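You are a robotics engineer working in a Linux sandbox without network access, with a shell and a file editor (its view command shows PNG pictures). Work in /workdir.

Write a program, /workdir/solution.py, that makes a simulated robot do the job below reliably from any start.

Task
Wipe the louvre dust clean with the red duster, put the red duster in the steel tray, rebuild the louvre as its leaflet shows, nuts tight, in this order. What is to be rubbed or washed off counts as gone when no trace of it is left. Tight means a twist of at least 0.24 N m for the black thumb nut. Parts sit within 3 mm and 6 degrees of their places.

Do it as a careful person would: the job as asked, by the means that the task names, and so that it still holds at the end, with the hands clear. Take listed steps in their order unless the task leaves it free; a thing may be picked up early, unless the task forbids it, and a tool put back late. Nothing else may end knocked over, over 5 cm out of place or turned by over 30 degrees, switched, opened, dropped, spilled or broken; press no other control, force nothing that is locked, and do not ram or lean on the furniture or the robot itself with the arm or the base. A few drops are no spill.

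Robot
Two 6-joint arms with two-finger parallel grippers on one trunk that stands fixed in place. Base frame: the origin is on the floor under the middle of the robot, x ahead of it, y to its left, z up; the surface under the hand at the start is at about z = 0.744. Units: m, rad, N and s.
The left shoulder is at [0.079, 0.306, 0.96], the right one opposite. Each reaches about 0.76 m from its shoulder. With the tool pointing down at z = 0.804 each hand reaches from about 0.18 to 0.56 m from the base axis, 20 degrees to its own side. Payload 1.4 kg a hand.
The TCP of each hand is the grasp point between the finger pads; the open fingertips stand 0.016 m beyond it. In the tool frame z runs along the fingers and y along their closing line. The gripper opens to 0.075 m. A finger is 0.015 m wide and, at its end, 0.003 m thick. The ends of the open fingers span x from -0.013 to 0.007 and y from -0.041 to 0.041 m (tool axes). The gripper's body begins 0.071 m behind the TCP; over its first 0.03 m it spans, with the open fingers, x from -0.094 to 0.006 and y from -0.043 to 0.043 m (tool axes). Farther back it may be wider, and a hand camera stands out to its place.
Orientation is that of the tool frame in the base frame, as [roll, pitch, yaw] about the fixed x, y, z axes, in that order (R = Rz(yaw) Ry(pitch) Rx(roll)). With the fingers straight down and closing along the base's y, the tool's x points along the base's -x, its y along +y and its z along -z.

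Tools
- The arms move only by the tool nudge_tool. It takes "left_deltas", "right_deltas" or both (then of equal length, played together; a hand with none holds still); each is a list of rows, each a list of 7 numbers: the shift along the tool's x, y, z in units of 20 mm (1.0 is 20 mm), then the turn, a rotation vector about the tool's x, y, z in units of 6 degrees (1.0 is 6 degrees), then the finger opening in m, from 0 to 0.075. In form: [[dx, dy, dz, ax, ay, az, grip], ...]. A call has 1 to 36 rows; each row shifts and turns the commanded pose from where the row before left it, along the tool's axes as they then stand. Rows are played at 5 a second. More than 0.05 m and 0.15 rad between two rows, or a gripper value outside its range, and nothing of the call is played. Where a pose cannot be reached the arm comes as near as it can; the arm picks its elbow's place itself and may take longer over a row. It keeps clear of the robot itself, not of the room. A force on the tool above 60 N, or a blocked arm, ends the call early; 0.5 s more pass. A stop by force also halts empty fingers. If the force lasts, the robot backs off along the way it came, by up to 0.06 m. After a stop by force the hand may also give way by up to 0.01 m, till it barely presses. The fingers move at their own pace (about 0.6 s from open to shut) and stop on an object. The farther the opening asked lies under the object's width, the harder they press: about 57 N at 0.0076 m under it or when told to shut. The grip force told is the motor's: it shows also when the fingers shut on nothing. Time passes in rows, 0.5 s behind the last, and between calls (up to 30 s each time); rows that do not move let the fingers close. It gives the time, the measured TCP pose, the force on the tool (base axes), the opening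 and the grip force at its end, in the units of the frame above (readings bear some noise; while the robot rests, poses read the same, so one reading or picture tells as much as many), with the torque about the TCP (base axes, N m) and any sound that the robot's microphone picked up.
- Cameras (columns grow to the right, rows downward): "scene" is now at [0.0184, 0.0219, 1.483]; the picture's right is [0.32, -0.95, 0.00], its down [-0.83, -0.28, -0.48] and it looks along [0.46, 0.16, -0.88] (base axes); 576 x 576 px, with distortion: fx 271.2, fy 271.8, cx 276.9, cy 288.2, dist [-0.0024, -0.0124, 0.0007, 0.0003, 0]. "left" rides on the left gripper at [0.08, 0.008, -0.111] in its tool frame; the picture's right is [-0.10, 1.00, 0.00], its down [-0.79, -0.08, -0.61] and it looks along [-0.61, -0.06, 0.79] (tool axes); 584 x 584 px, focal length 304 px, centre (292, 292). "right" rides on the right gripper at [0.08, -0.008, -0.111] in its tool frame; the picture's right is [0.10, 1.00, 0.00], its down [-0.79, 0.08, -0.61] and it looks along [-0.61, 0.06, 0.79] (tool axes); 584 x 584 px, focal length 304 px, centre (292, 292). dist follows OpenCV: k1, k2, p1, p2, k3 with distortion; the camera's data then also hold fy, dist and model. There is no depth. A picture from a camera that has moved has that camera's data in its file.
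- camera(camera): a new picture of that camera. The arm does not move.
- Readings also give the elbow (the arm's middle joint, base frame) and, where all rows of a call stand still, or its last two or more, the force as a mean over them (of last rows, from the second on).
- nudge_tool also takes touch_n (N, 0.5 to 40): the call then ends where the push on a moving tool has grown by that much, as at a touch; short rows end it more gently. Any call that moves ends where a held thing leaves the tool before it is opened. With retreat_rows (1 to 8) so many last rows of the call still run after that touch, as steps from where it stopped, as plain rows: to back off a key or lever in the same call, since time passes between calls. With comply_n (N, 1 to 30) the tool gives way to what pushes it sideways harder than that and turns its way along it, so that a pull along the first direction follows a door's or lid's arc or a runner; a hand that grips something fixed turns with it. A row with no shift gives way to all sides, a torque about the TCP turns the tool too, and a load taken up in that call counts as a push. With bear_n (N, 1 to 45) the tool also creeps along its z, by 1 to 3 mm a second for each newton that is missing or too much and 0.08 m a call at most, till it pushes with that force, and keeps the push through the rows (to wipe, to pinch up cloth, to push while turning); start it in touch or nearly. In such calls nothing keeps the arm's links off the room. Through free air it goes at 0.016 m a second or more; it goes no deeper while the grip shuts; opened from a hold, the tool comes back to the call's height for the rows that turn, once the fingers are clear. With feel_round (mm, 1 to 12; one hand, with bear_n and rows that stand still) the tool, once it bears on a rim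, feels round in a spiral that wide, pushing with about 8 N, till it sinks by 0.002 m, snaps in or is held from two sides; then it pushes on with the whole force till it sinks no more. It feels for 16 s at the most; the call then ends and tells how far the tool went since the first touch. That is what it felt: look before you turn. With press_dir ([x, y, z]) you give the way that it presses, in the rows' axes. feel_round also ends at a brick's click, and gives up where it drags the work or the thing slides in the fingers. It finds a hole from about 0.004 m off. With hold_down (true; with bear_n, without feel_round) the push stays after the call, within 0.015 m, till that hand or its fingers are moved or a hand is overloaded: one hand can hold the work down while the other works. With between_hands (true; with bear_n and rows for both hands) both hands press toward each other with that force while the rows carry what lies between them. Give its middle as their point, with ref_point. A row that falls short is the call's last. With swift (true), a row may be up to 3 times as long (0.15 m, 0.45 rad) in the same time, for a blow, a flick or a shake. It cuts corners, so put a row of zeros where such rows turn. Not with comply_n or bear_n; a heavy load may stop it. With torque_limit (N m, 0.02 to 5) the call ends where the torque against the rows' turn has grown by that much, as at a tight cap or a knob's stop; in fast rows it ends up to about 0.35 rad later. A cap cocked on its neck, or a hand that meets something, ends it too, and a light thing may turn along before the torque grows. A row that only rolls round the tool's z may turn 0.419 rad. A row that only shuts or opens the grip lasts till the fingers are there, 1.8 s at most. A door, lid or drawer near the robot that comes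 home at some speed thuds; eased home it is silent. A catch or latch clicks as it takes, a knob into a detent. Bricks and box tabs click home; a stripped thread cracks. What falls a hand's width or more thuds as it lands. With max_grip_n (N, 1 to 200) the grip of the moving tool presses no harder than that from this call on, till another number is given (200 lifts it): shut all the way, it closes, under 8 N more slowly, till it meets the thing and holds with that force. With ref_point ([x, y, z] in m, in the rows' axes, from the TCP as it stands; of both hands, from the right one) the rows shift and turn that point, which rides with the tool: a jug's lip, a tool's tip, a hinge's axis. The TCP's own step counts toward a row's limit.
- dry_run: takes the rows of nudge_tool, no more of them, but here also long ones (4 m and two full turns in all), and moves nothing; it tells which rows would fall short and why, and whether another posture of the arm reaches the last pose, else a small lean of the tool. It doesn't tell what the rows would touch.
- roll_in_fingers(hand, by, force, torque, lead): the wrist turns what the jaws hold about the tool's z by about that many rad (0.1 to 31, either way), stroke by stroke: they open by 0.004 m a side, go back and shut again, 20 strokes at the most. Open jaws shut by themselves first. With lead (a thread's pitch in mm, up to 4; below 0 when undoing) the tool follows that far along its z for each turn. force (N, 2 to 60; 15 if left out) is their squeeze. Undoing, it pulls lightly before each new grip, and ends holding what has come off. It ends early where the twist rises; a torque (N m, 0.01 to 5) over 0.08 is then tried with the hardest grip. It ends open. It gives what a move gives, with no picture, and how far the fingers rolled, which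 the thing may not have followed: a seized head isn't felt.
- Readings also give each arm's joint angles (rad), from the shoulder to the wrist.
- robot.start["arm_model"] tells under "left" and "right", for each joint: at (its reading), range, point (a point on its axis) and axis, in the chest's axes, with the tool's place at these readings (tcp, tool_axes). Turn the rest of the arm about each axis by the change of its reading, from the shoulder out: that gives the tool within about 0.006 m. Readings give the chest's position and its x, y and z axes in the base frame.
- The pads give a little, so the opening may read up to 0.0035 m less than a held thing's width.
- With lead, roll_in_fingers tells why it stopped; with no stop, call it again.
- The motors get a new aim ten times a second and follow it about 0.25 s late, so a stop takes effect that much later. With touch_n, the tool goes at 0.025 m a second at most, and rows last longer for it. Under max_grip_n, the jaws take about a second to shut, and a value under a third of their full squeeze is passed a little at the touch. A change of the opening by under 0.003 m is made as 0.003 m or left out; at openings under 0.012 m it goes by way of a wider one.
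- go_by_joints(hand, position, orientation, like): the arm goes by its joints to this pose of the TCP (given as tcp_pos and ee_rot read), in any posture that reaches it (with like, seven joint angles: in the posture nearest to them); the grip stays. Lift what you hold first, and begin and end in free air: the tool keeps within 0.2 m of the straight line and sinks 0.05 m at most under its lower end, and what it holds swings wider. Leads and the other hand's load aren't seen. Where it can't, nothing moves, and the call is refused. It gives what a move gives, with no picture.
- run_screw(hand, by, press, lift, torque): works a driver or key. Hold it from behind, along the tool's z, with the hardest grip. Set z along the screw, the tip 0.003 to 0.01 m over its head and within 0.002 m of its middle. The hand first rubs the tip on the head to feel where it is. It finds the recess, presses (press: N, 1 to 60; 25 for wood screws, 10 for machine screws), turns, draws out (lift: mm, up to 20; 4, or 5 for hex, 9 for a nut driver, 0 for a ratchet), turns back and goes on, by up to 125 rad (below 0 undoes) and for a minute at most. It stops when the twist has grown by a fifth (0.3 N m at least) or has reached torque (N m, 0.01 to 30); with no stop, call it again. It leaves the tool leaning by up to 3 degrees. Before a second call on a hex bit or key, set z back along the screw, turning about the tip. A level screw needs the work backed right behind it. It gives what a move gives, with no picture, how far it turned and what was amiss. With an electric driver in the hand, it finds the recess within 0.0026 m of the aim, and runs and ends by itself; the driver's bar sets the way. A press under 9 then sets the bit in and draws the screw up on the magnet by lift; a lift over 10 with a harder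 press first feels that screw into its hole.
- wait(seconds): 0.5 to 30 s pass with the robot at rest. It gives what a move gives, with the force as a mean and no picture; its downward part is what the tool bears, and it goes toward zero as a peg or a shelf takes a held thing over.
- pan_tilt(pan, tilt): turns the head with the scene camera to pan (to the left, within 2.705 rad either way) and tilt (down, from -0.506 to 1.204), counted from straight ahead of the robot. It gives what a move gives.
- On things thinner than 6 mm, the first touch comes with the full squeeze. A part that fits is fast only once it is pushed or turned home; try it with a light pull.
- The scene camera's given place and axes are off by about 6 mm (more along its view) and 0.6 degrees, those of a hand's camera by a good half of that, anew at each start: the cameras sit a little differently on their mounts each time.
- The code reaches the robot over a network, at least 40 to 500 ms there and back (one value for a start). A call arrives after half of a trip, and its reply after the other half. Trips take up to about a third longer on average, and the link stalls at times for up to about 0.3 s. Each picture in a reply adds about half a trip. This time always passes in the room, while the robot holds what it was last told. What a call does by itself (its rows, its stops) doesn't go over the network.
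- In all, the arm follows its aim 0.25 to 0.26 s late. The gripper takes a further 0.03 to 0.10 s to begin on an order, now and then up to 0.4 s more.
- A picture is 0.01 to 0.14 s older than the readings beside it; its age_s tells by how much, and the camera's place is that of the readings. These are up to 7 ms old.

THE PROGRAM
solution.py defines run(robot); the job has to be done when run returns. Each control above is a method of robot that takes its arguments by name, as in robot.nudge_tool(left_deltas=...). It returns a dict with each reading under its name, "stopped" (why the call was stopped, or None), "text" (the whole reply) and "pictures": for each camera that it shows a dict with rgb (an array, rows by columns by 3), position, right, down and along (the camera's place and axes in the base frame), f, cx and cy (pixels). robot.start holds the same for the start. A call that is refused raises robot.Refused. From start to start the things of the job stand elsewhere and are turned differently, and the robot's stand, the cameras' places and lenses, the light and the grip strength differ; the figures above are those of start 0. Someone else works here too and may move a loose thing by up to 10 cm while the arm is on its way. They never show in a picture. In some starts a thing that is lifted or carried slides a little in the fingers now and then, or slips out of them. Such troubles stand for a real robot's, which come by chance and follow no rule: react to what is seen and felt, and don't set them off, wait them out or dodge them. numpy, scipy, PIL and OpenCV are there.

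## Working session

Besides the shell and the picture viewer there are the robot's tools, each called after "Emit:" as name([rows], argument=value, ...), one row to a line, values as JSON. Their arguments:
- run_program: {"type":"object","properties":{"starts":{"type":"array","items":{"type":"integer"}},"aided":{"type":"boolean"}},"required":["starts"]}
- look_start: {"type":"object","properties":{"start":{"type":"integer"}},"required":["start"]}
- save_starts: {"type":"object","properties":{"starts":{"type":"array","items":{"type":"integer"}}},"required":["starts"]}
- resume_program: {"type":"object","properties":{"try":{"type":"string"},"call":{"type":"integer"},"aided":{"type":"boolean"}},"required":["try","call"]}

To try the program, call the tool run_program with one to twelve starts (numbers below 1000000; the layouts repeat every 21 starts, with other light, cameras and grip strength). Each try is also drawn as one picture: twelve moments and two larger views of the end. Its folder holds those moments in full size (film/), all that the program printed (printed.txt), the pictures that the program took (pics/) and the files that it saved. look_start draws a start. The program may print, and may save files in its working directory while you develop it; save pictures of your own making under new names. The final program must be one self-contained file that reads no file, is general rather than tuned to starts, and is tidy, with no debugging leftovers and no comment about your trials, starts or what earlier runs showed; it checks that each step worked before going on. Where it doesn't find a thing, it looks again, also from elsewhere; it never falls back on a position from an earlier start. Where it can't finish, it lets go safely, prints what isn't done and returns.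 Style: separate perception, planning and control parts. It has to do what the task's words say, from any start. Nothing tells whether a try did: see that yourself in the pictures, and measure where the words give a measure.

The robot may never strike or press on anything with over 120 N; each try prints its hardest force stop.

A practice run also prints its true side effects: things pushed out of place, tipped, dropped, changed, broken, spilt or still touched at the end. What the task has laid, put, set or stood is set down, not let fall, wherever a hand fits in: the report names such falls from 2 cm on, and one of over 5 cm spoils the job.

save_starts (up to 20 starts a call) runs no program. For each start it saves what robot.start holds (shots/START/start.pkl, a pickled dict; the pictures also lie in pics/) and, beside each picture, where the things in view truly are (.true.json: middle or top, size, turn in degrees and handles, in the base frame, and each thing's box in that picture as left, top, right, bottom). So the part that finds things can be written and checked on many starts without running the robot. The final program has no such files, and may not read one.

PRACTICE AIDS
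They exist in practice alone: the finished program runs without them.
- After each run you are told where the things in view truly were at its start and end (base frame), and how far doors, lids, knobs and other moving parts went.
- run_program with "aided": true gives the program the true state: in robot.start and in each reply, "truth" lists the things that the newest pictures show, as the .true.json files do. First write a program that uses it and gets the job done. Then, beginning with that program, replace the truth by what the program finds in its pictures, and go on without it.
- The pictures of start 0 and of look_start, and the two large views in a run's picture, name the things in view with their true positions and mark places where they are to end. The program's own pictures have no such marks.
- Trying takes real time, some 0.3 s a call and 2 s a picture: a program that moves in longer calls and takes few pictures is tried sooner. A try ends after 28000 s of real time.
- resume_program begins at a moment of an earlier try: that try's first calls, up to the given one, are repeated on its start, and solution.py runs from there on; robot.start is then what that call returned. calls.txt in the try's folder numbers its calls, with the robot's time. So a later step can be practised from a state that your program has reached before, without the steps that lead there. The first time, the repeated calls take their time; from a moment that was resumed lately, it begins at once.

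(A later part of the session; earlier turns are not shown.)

View /workdir/v/a.png

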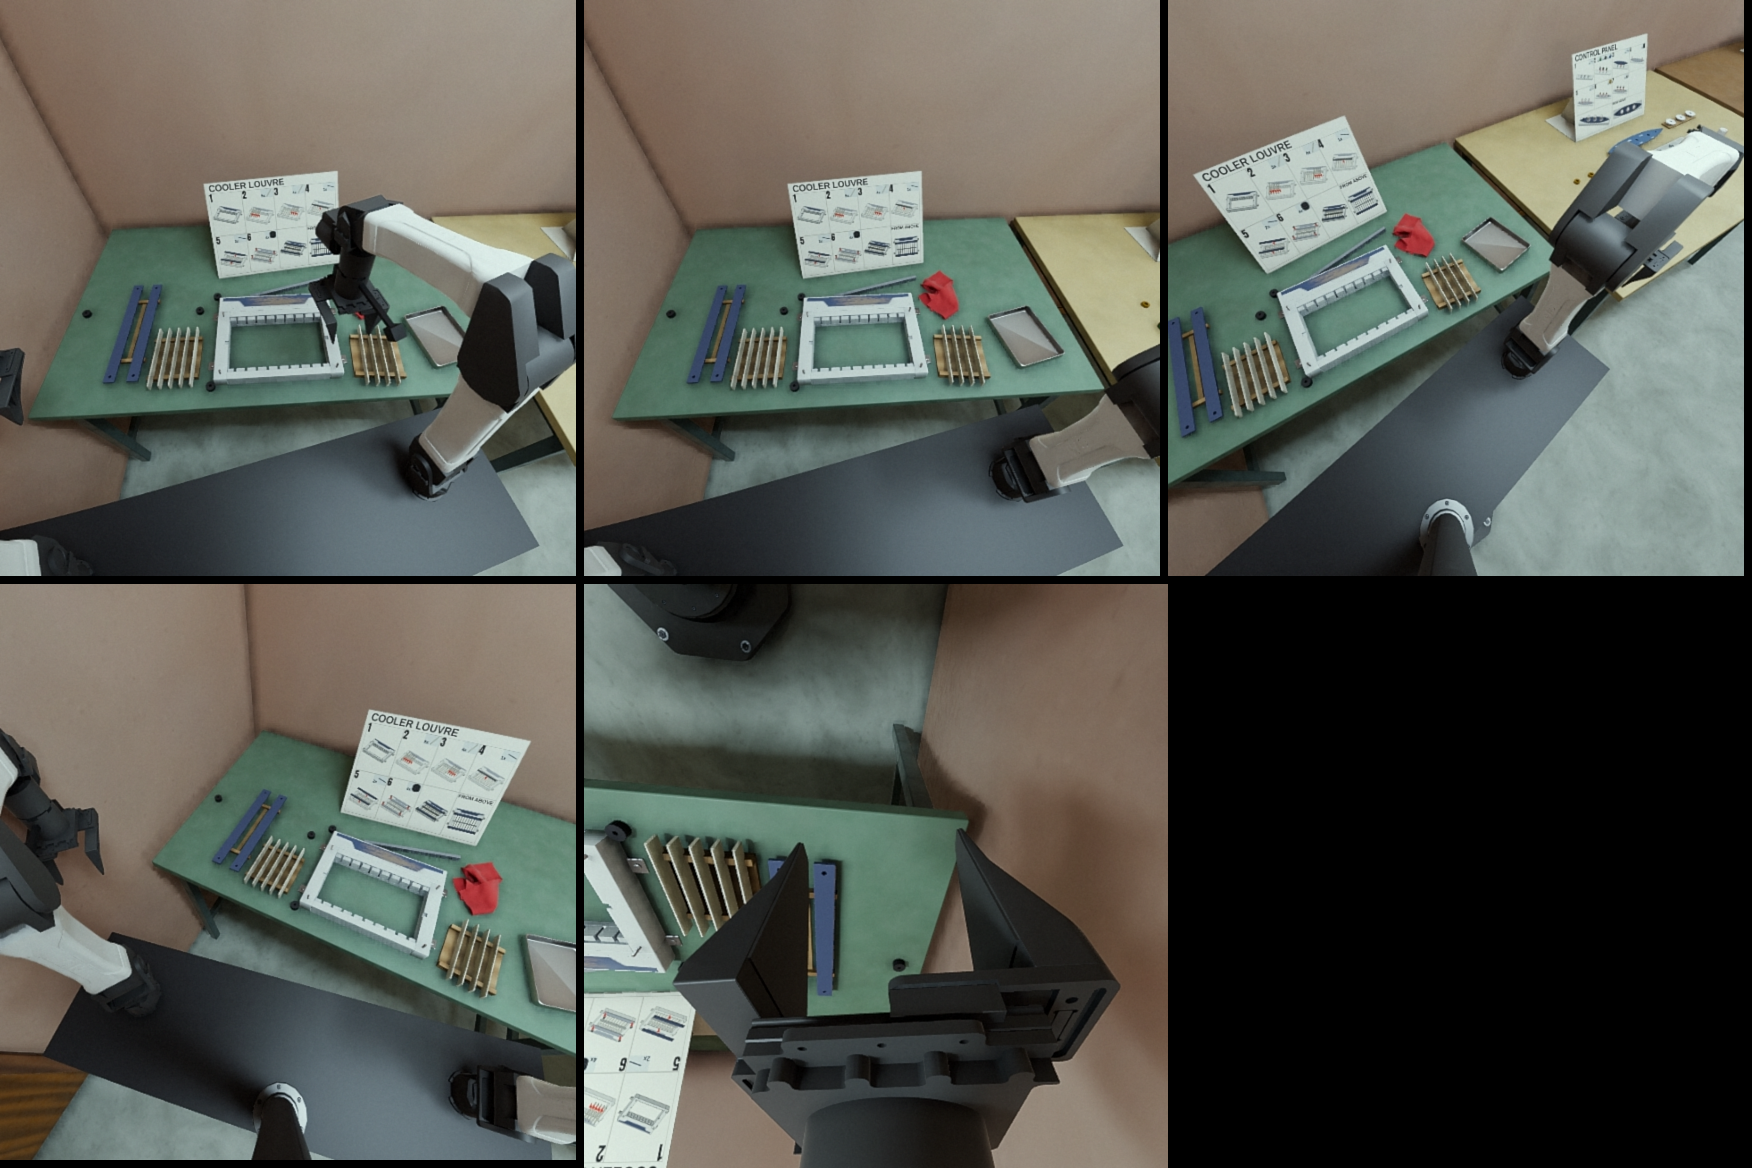

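View /workdir/v/b.png

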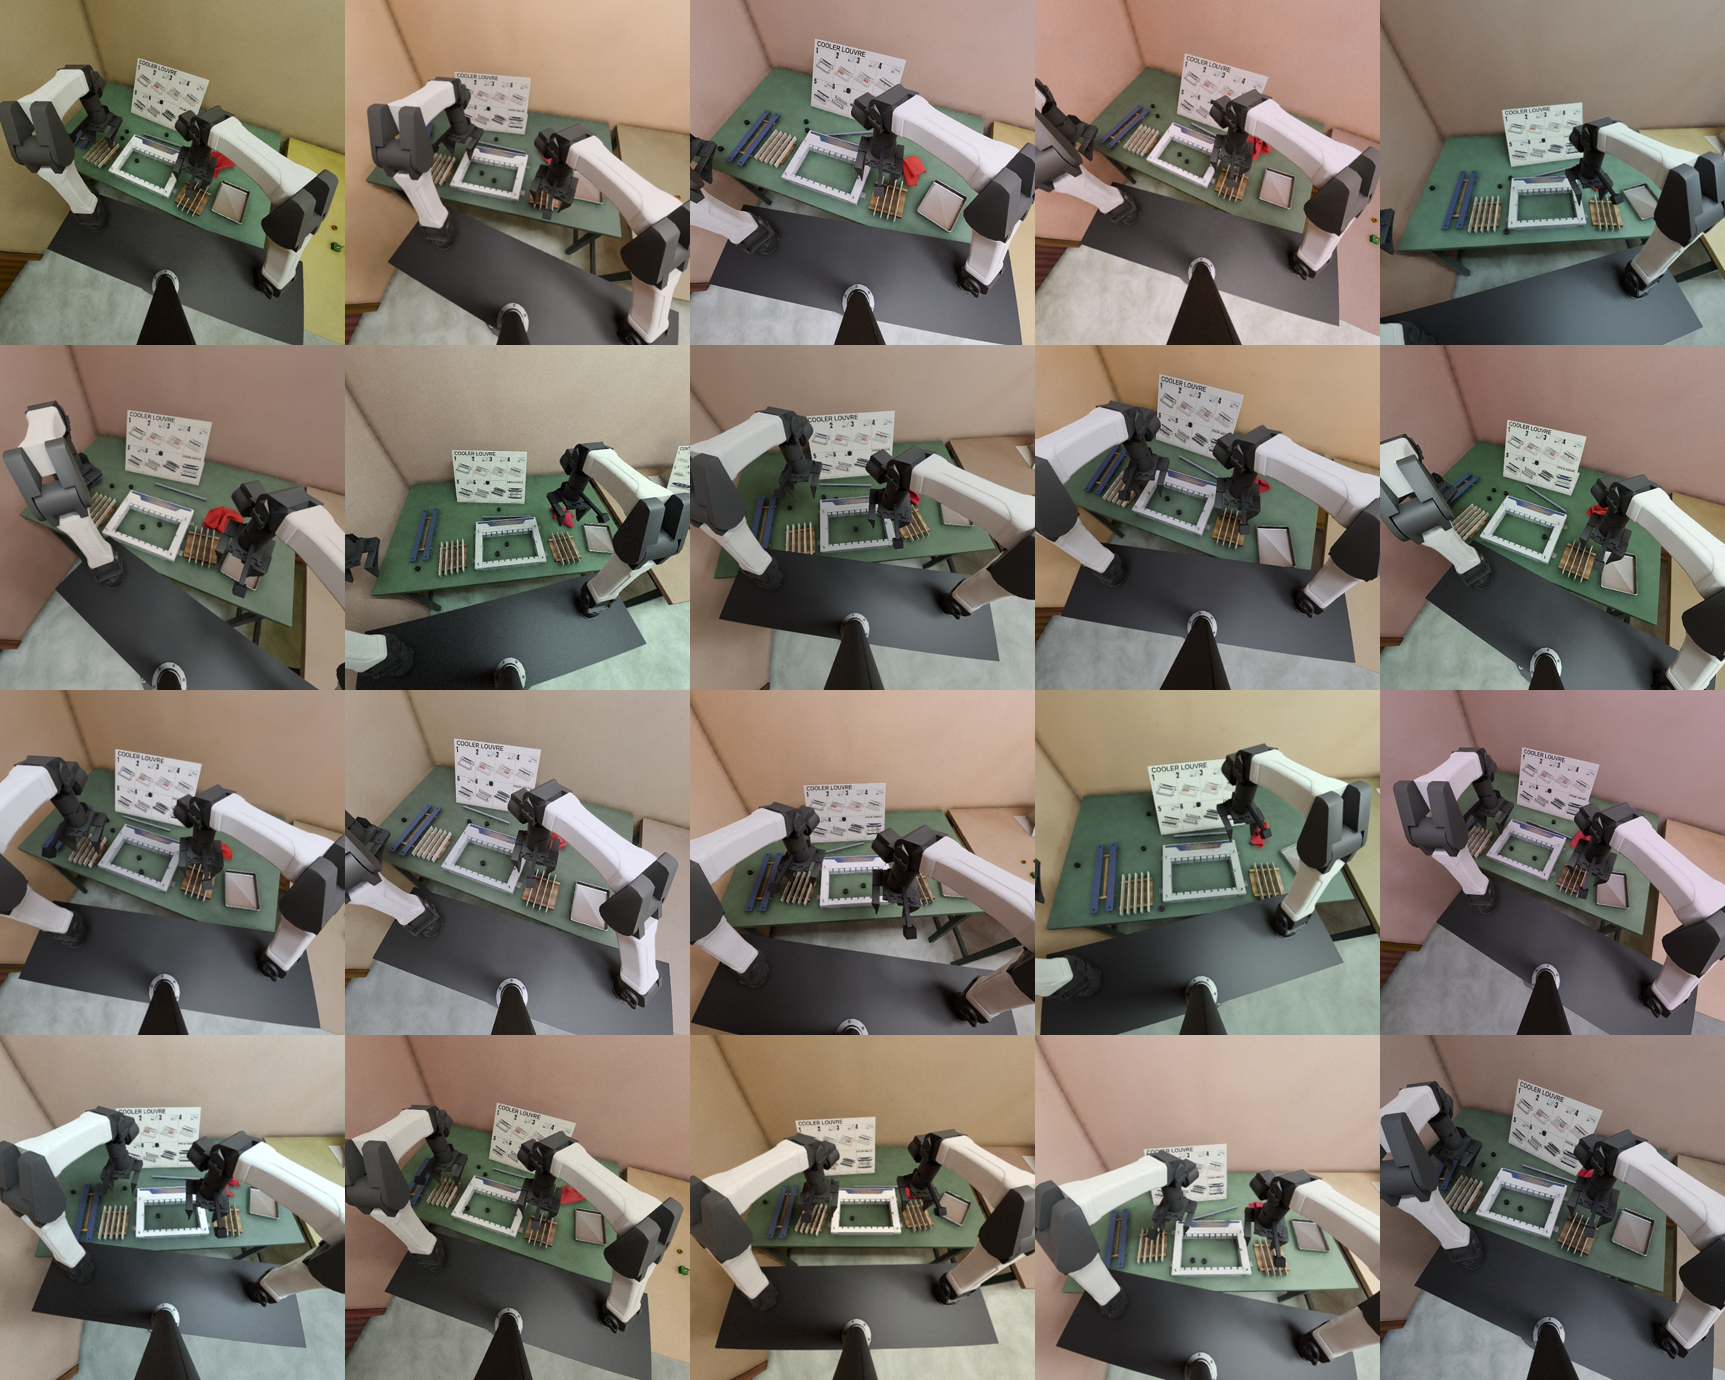

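```bash
cd /workdir/dev; python3 - <<'E'
from snaps import *
S=load('004')
sheet([S[i]['pic']['rgb'][:330] for i in range(43,51)],'a',3,1.0)
import glob,json,pickle
for i in range(20):
    T={}
    for f in glob.glob(f'/workdir/shots/{i}/pics/*.true.json'):
        d=json.load(open(f))
        for t in (d if isinstance(d,list) else d.get('things',d)):
            T.setdefault(t['name'],set()).add((tuple(t.get('size',[])),t.get('tilt')))
    print(i,{k:v for k,v in T.items() if k in('tie bar','black thumb nut','trim strip')}) if i<2 or any(t[1] not in(0,None) for v in T.values() for t in v) else 0
E
ls /workdir/runs/003_start0/ /workdir/runs/003_start0/pics | head -70 | tr '\n' ' '
```

```text
0 {'tie bar': {((0.28, 0.01, 0.016), 0)}, 'trim strip': {((0.326, 0.029, 0.006), 0)}, 'black thumb nut': {((0.024, 0.024, 0.013), 0)}}
1 {'tie bar': {((0.28, 0.01, 0.016), 0)}, 'trim strip': {((0.326, 0.029, 0.006), 0)}, 'black thumb nut': {((0.024, 0.024, 0.013), 0)}}
/workdir/runs/003_start0/: calls.txt film film.png pics printed.txt snap01_left.pkl snap02_left.pkl snap03_left.pkl snap04_left.pkl snap05_left.pkl snap06_left.pkl snap07_left.pkl snap08_left.pkl snap09_left.pkl snap10_left.pkl snap11_left.pkl snap12_left.pkl snap13_left.pkl snap14_left.pkl snap15_left.pkl snap16_scene.pkl solution.py  /workdir/runs/003_start0/pics: 000_left.json 000_left.png 000_right.json 000_right.png 000_scene.json 000_scene.png 003_left.json 003_left.png 006_left.json 006_left.png 008_left.json 008_left.png 010_left.json 010_left.png 012_left.json 012_left.png 015_left.json 015_left.png 017_left.json 017_left.png 019_left.json 019_left.png 021_left.json 021_left.png 024_left.json 024_left.png 026_left.json 026_left.png 030_left.json 030_left.png 033_left.json 033_left.png 036_left.json 036_left.png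 038_left.json 038_left.png 042_scene.json 042_scene.png 
```

View /workdir/v/a.png

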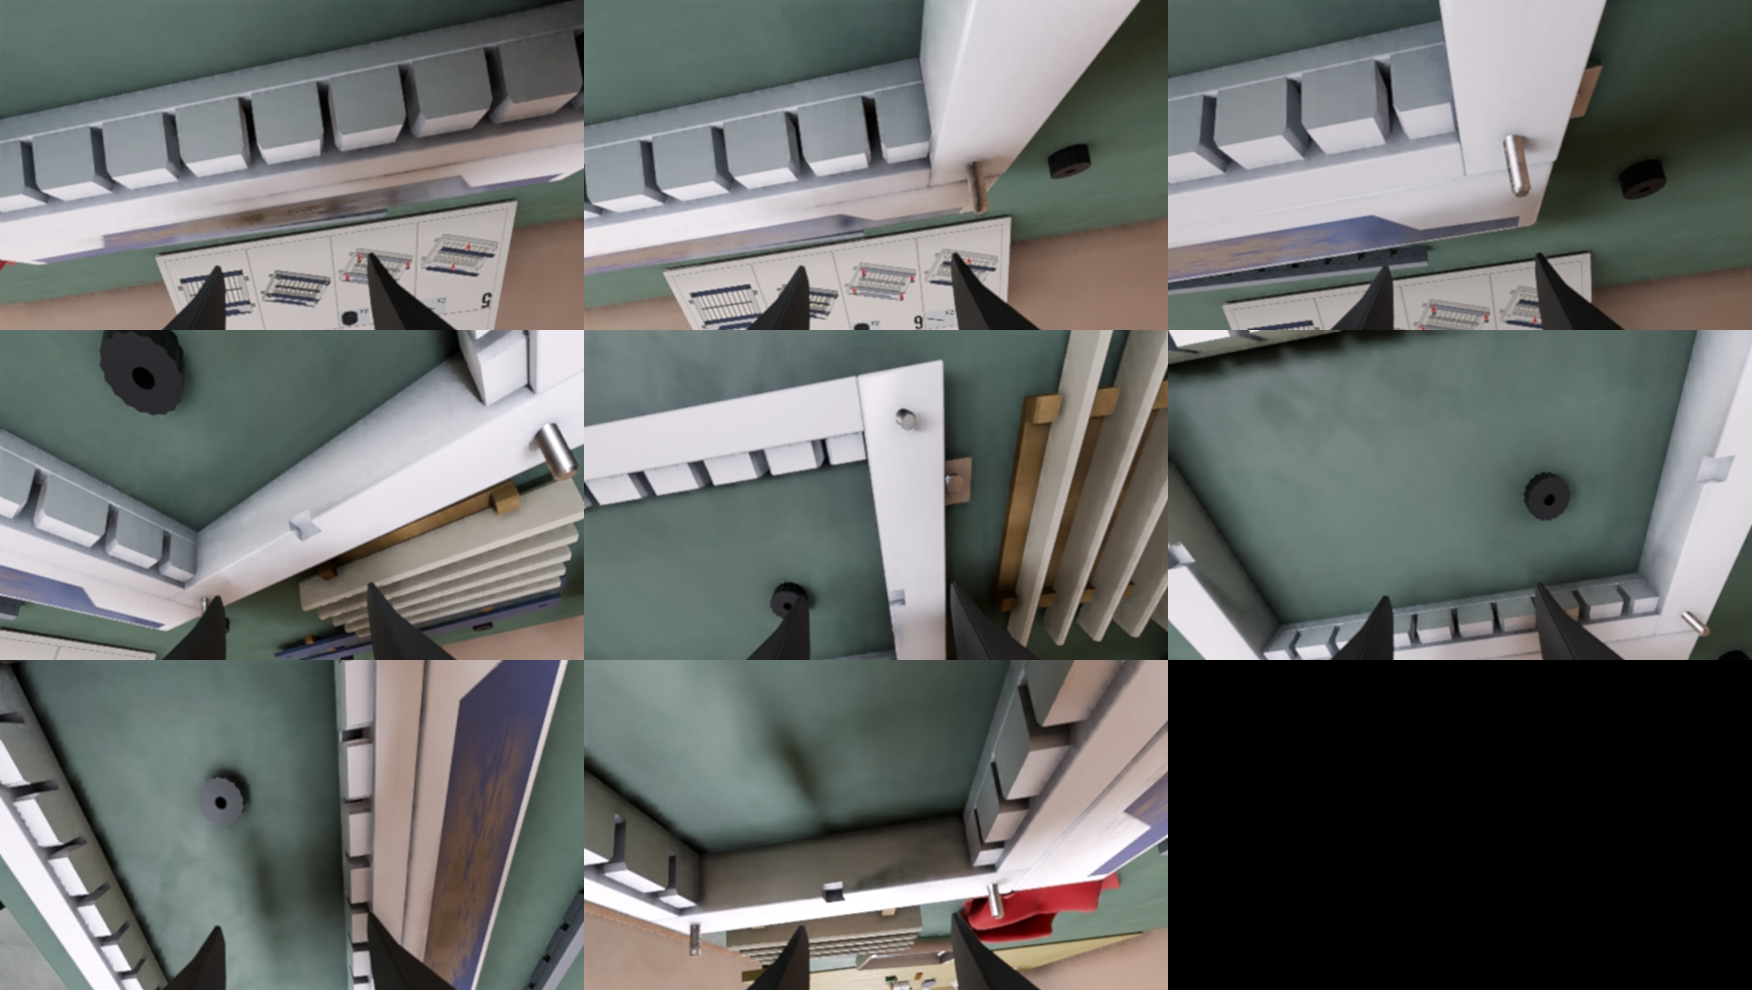

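```bash
cd /workdir/dev; cat > wire.py <<'E'
from snaps import *
from ba0 import proj
def wire(rgb,R,t,lines,c,half,sc,col=(255,0,0)):
    a=proj(np.array([c])/1000,R,t)[0];x0,y0=int(a[0])-half,int(a[1])-half
    o=cv2.warpAffine(rgb,np.array([[sc,0,-x0*sc],[0,sc,-y0*sc]],float),(2*half*sc,)*2,flags=cv2.INTER_CUBIC)
    for L in lines:
        p=(proj(np.array(L,float)/1000,R,t)-[x0,y0])*sc
        cv2.polylines(o,[(p*16).astype(np.int32)],False,col,1,cv2.LINE_AA,4)
    return o
def circ(u,v,z,r): a=np.linspace(0,2*np.pi,33);return np.c_[u+r*np.cos(a),v+r*np.sin(a),z+0*a]
E
python3 - <<'E'
from wire import *
S=load('004');g,D=pickle.load(open('ba1.pkl','rb'));D={d['i']:d for d in D}
ims=[]
def stud(i,su,sv):
    u,v=87*su,148.5*sv
    ims.append(wire(S[i]['pic']['rgb'],D[i]['R'],D[i]['t'],[circ(u,v,0,3),circ(u,v,16.5,3),circ(u,v,18,1.8)],(u,v,9),45,4))
for a in((44,1,1),(45,1,1),(46,-1,1),(47,-1,1),(48,1,1),(50,1,-1),(50,-1,-1)): stud(*a)
def pocket(i,s):
    L=[[(5.4,132*s,z),(5.4,141.4*s,z),(-5.4,141.4*s,z),(-5.4,132*s,z)] for z in(0,-8)]
    ims.append(wire(S[i]['pic']['rgb'],D[i]['R'],D[i]['t'],L,(0,137*s,-3),30,6))
for a in((46,1),(48,1),(50,-1),(47,1)): pocket(*a)
def slot(i,k,s):
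    L=[[(73.7*s,k*28+y,z) for y,z in((-14,-4.3),(-3.56,-4.3),(-2.4,-8),(-2.4,-26),(2.4,-26),(2.4,-8),(3.56,-4.3),(14,-4.3))]]
    ims.append(wire(S[i]['pic']['rgb'],D[i]['R'],D[i]['t'],L,(73.7*s,k*28,-14),60,3))
for a in((43,1,1),(43,2,1),(44,4,1),(45,3,1)): slot(*a)
sheet(ims,'a',5)
E
```

```text
(no output)
```

View /workdir/v/a.png

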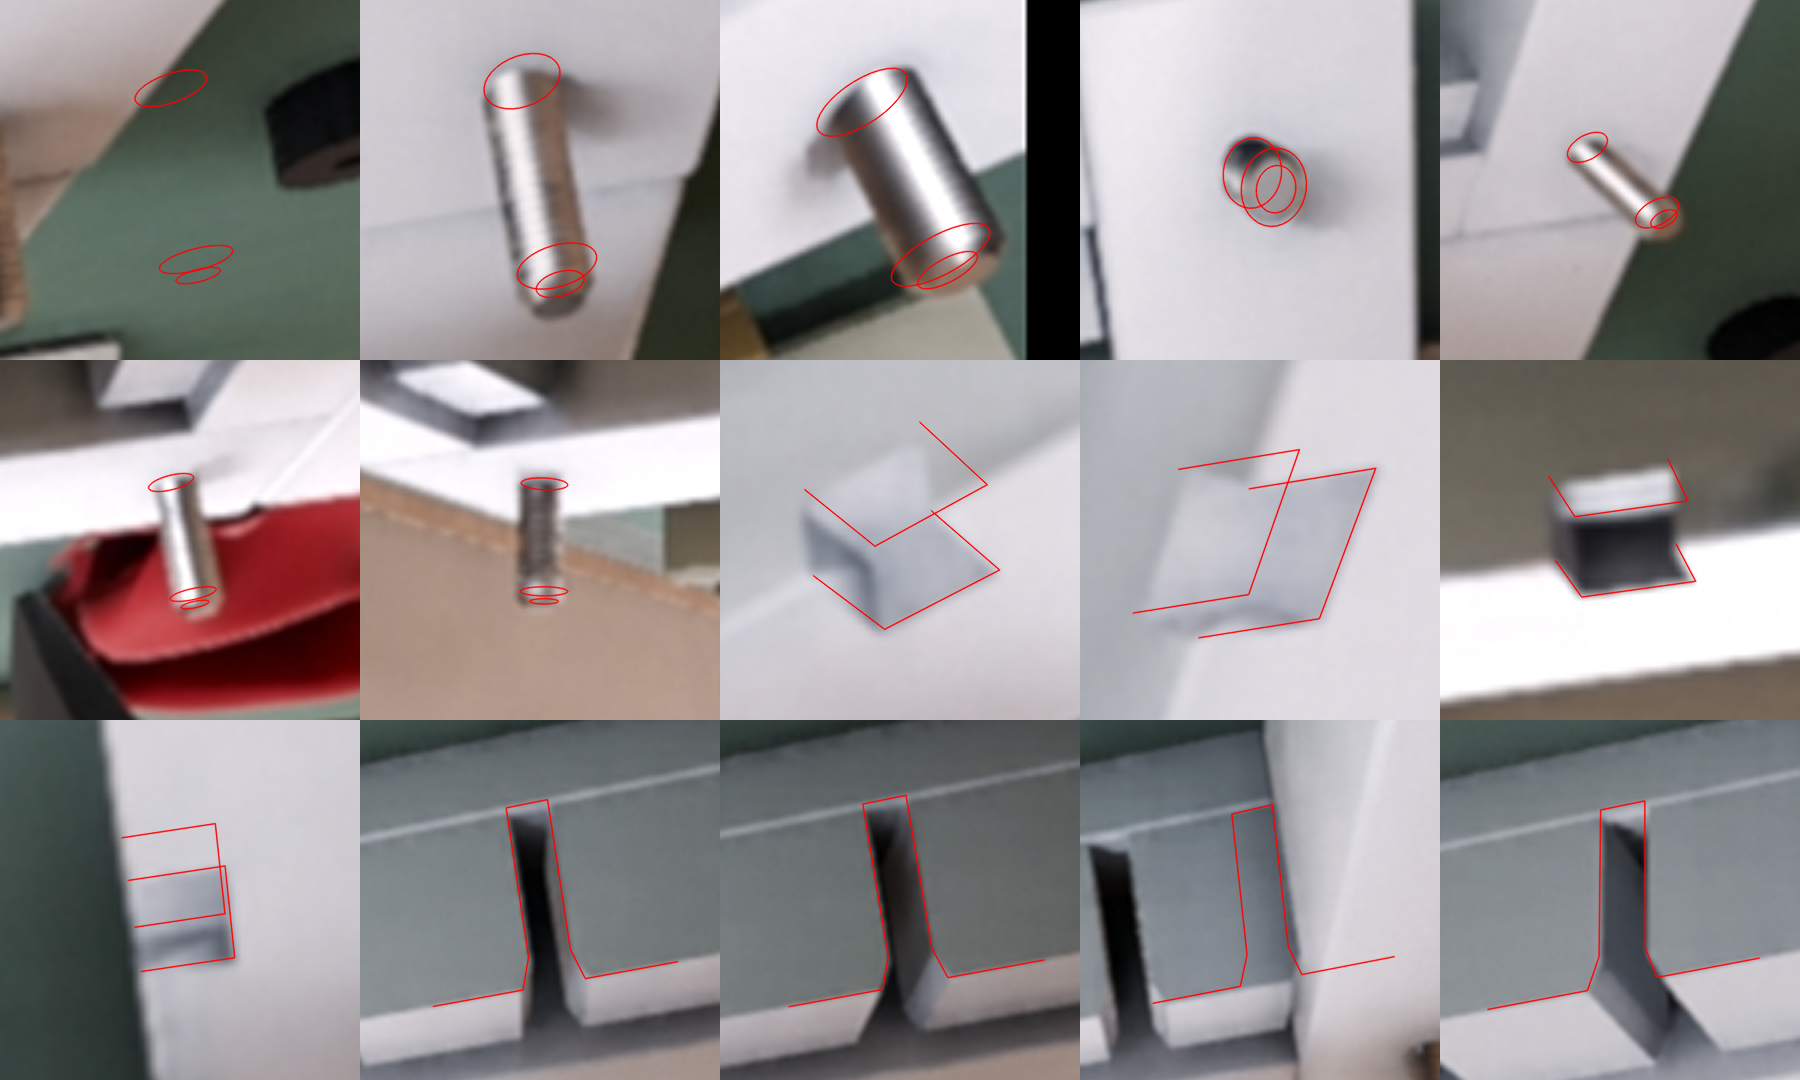

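```bash
cd /workdir
cat dev/fing2.py; python3 - <<'E'
import pickle
s=pickle.load(open('/workdir/shots/0/start.pkl','rb'))
print(s.keys());print({k:(v if k!='rgb' else 0) for k,v in s['pictures']['scene'].items()});print({k:(v if k!='rgb' else 0) for k,v in s['pictures']['left'].items()});print(s['text'][:600])
for i in range(20):
    s=pickle.load(open(f'/workdir/shots/{i}/start.pkl','rb'));print(s['pictures']['left']['f'],s['pictures']['right']['f'],s['pictures']['left']['rgb'].shape[0],s['pictures']['scene']['rgb'].shape[0],end=' | ')
E
```

```text
from ba1 import *
S=load('004')
def mount(h,read,p):
    Rt=Rot.from_euler('xyz',read[h+'_ee_rot']).as_matrix()
    return Rot.from_matrix(Rt.T@np.c_[p['right'],p['down'],p['along']]).as_matrix(),Rt.T@(p['position']-read[h+'_tcp_pos'])
# one finger, y from its inner face: inner base, inner knee, inner tip, tip, outer tip, knee 1, knee 2, base
V0=np.array([[-44,0,-29],[-10,0,10],[1,0,17],[5,0.3,16.5],[5,2,15.5],[4,8,-10],[5,24,-50],[5,25,-60.]])
NS=[14,5,1,2,12,16,3]
def samples(V,w):
    P=[];T=[]
    for s in(-1,1):
        X=(V/1000+[0,w/2,0])*[1,s,1]
        for a,b,n in zip(X[:-1],X[1:],NS):
            k=(np.arange(n)+1)/(n+1);P.append(a+k[:,None]*(b-a));T.append(np.tile(s*(b-a)/np.linalg.norm(b-a),(n,1)))
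    return np.vstack(P),np.vstack(T),None
data=[]
for h,idx in(('left',range(37,41)),('right',range(87,91))):
    R,t=mount(h,S[idx[0]]['read'],S[idx[0]]['pic']);data.append(dict(h=h,R0=R,t0=t,ims=[(gray(S[i]['pic']['rgb']),S[i]['read'][h+'_gripper_width']) for i in idx],rgb=S[idx[0]]['pic']['rgb']))
for s in range(20):
    d=pickle.load(open(f'../shots/{s}/start.pkl','rb'))
    for h in('left','right'):
        R,t=mount(h,d,d['pictures'][h]);data.append(dict(h=h,R0=R,t0=t,ims=[(gray(d['pictures'][h]['rgb']),0.075)],rgb=d['pictures'][h]['rgb']))
mask=np.zeros((584,584),bool);V=V0.copy();W=np.diag([1/0.005**2]*3+[1/0.004**2]*3)
for d in data: d['R'],d['t']=d['R0'],d['t0']
for rnd,r in enumerate((20,20,14,10,6,4,3,3,3,3,3,3)):
    H=np.eye(V.size)*0.3;b=0.3*(V-V0).ravel();keep=[]
    for d in data:
        E=[];J=[];A=[]
        for im,w in d['ims']:
            P,T,_=samples(V,w);m,n,ok,_=measure(np.sqrt(im)*16,mask,P,T,d['R'],d['t'],r);E.append(((proj(P,d['R'],d['t'])-m)*n).sum(1)[ok]);j,gX=jac(P[ok],d['R'],d['t'],n[ok]);J.append(j)
            dP=np.array([samples(V+np.eye(V.size)[k].reshape(V.shape)*0.1,w)[0]-P for k in range(V.size)])*10;A.append(np.einsum('knj,nj->nk',dP[:,ok],gX))
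        e=np.concatenate(E);J=np.vstack(J);A=np.vstack(A);w=1/(max(r/4,0.5)**2+e*e);dd=np.r_[Rot.from_matrix(d['R']@d['R0'].T).as_rotvec(),d['t']-d['t0']]
        Q=np.linalg.inv(J.T@(J*w[:,None])+W);B=A.T@(J*w[:,None]);gj=J.T@(w*e)+W@dd;H+=A.T@(A*w[:,None])-B@Q@B.T;b+=A.T@(w*e)-B@Q@gj;keep.append((Q,B,gj));d['in']=(abs(e)<0.7).mean();d['dd']=dd
    x=-np.linalg.solve(H,b) if rnd>3 else np.zeros(V.size);V=V+x.reshape(V.shape)
    for d,(Q,B,gj) in zip(data,keep):
        y=-Q@(gj+B.T@x);d['R']=Rv(y[:3])@d['R'];d['t']=d['t']+y[3:]
print(V);print([round(float(d['in']),2) for d in data])
for h in('left','right'):
    dd=np.array([d['dd'] for d in data if d['h']==h])*([57.3]*3+[1000]*3);print(h,dd[0],dd[16],'mean',dd.mean(0),'sd',dd.std(0),'max',abs(dd).max(0))
sheet([draw(d['rgb'],samples(V,0.075)[0],d['R'],d['t'],2)[440:860,100:1070] for d in data[:4]],'a',2)
dict_keys(['stopped', 'text', 't', 'left_tcp_pos', 'left_ee_rot', 'left_wrist_force', 'left_moment', 'left_gripper_width', 'left_gripper_force', 'left_joint angles', 'left_elbow', 'right_tcp_pos', 'right_ee_rot', 'right_wrist_force', 'right_moment', 'right_gripper_width', 'right_gripper_force', 'right_joint angles', 'right_elbow', 'chest position', 'chest axes', 'head pan, tilt', 'pictures', 'arm_model'])
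{'position': array([0.0184, 0.0219, 1.483 ]), 'right': array([ 0.322 , -0.9467,  0.    ]), 'down': array([-0.8296, -0.2821, -0.4818]), 'along': array([ 0.4561,  0.1551, -0.8763]), 'f': 271.2, 'cx': 276.9, 'cy': 288.2, 'fy': 271.8, 'dist': array([-0.0024, -0.0124,  0.0007,  0.0003,  0.    ]), 'model': 'radial', 'age_s': 0.045, 'rgb': 0}
{'position': array([0.2466, 0.3995, 1.092 ]), 'right': array([0.1093, 0.994 , 0.0081]), 'down': array([ 0.7848, -0.0913,  0.6131]), 'along': array([ 0.6101, -0.0607, -0.79  ]), 'f': 303.8, 'cx': 292.0, 'cy': 292.0, 'age_s': 0.037, 'rgb': 0}
t: 0.0
left_tcp_pos: [0.3266, 0.3912, 0.9815]
left_ee_rot: [3.133, 0.002, 3.131]
left_wrist_force: [-0.4, 0.5, 0.0]
left_moment: [0.0, -0.01, 0.02]
left_gripper_width: 0.0749
left_gripper_force: 0.1
left_joint angles: [-0.281, 0.192, 0.0, 1.607, 1.337, 1.578, -0.291]
left_elbow: [0.128, 0.3188, 1.2188]
right_tcp_pos: [0.2707, 0.0172, 0.9817]
right_ee_rot: [3.138, -0.005, -3.138]
right_wrist_force: [0.3, -0.7, -0.1]
right_moment: [0.02, 0.01, 0.03]
right_gripper_width: 0.0749
right_gripper_force: 0.1
right_joint angles: [0.892, 0.55, 0.0, 1.115, 1.478, 1.564, 0.888]
right_elbow: [0.1589, -0.177
303.8 303.8 584 576 | 303.8 303.8 584 576 | 303.8 303.8 584 576 | 303.8 303.8 584 576 | 303.8 303.8 584 576 | 303.8 303.8 584 576 | 303.8 303.8 584 576 | 303.8 303.8 584 576 | 303.8 303.8 584 576 | 303.8 303.8 584 576 | 303.8 303.8 584 576 | 303.8 303.8 584 576 | 303.8 303.8 584 576 | 303.8 303.8 584 576 | 303.8 303.8 584 576 | 303.8 303.8 584 576 | 303.8 303.8 584 576 | 303.8 303.8 584 576 | 303.8 303.8 584 576 | 303.8 303.8 584 576 | 
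```

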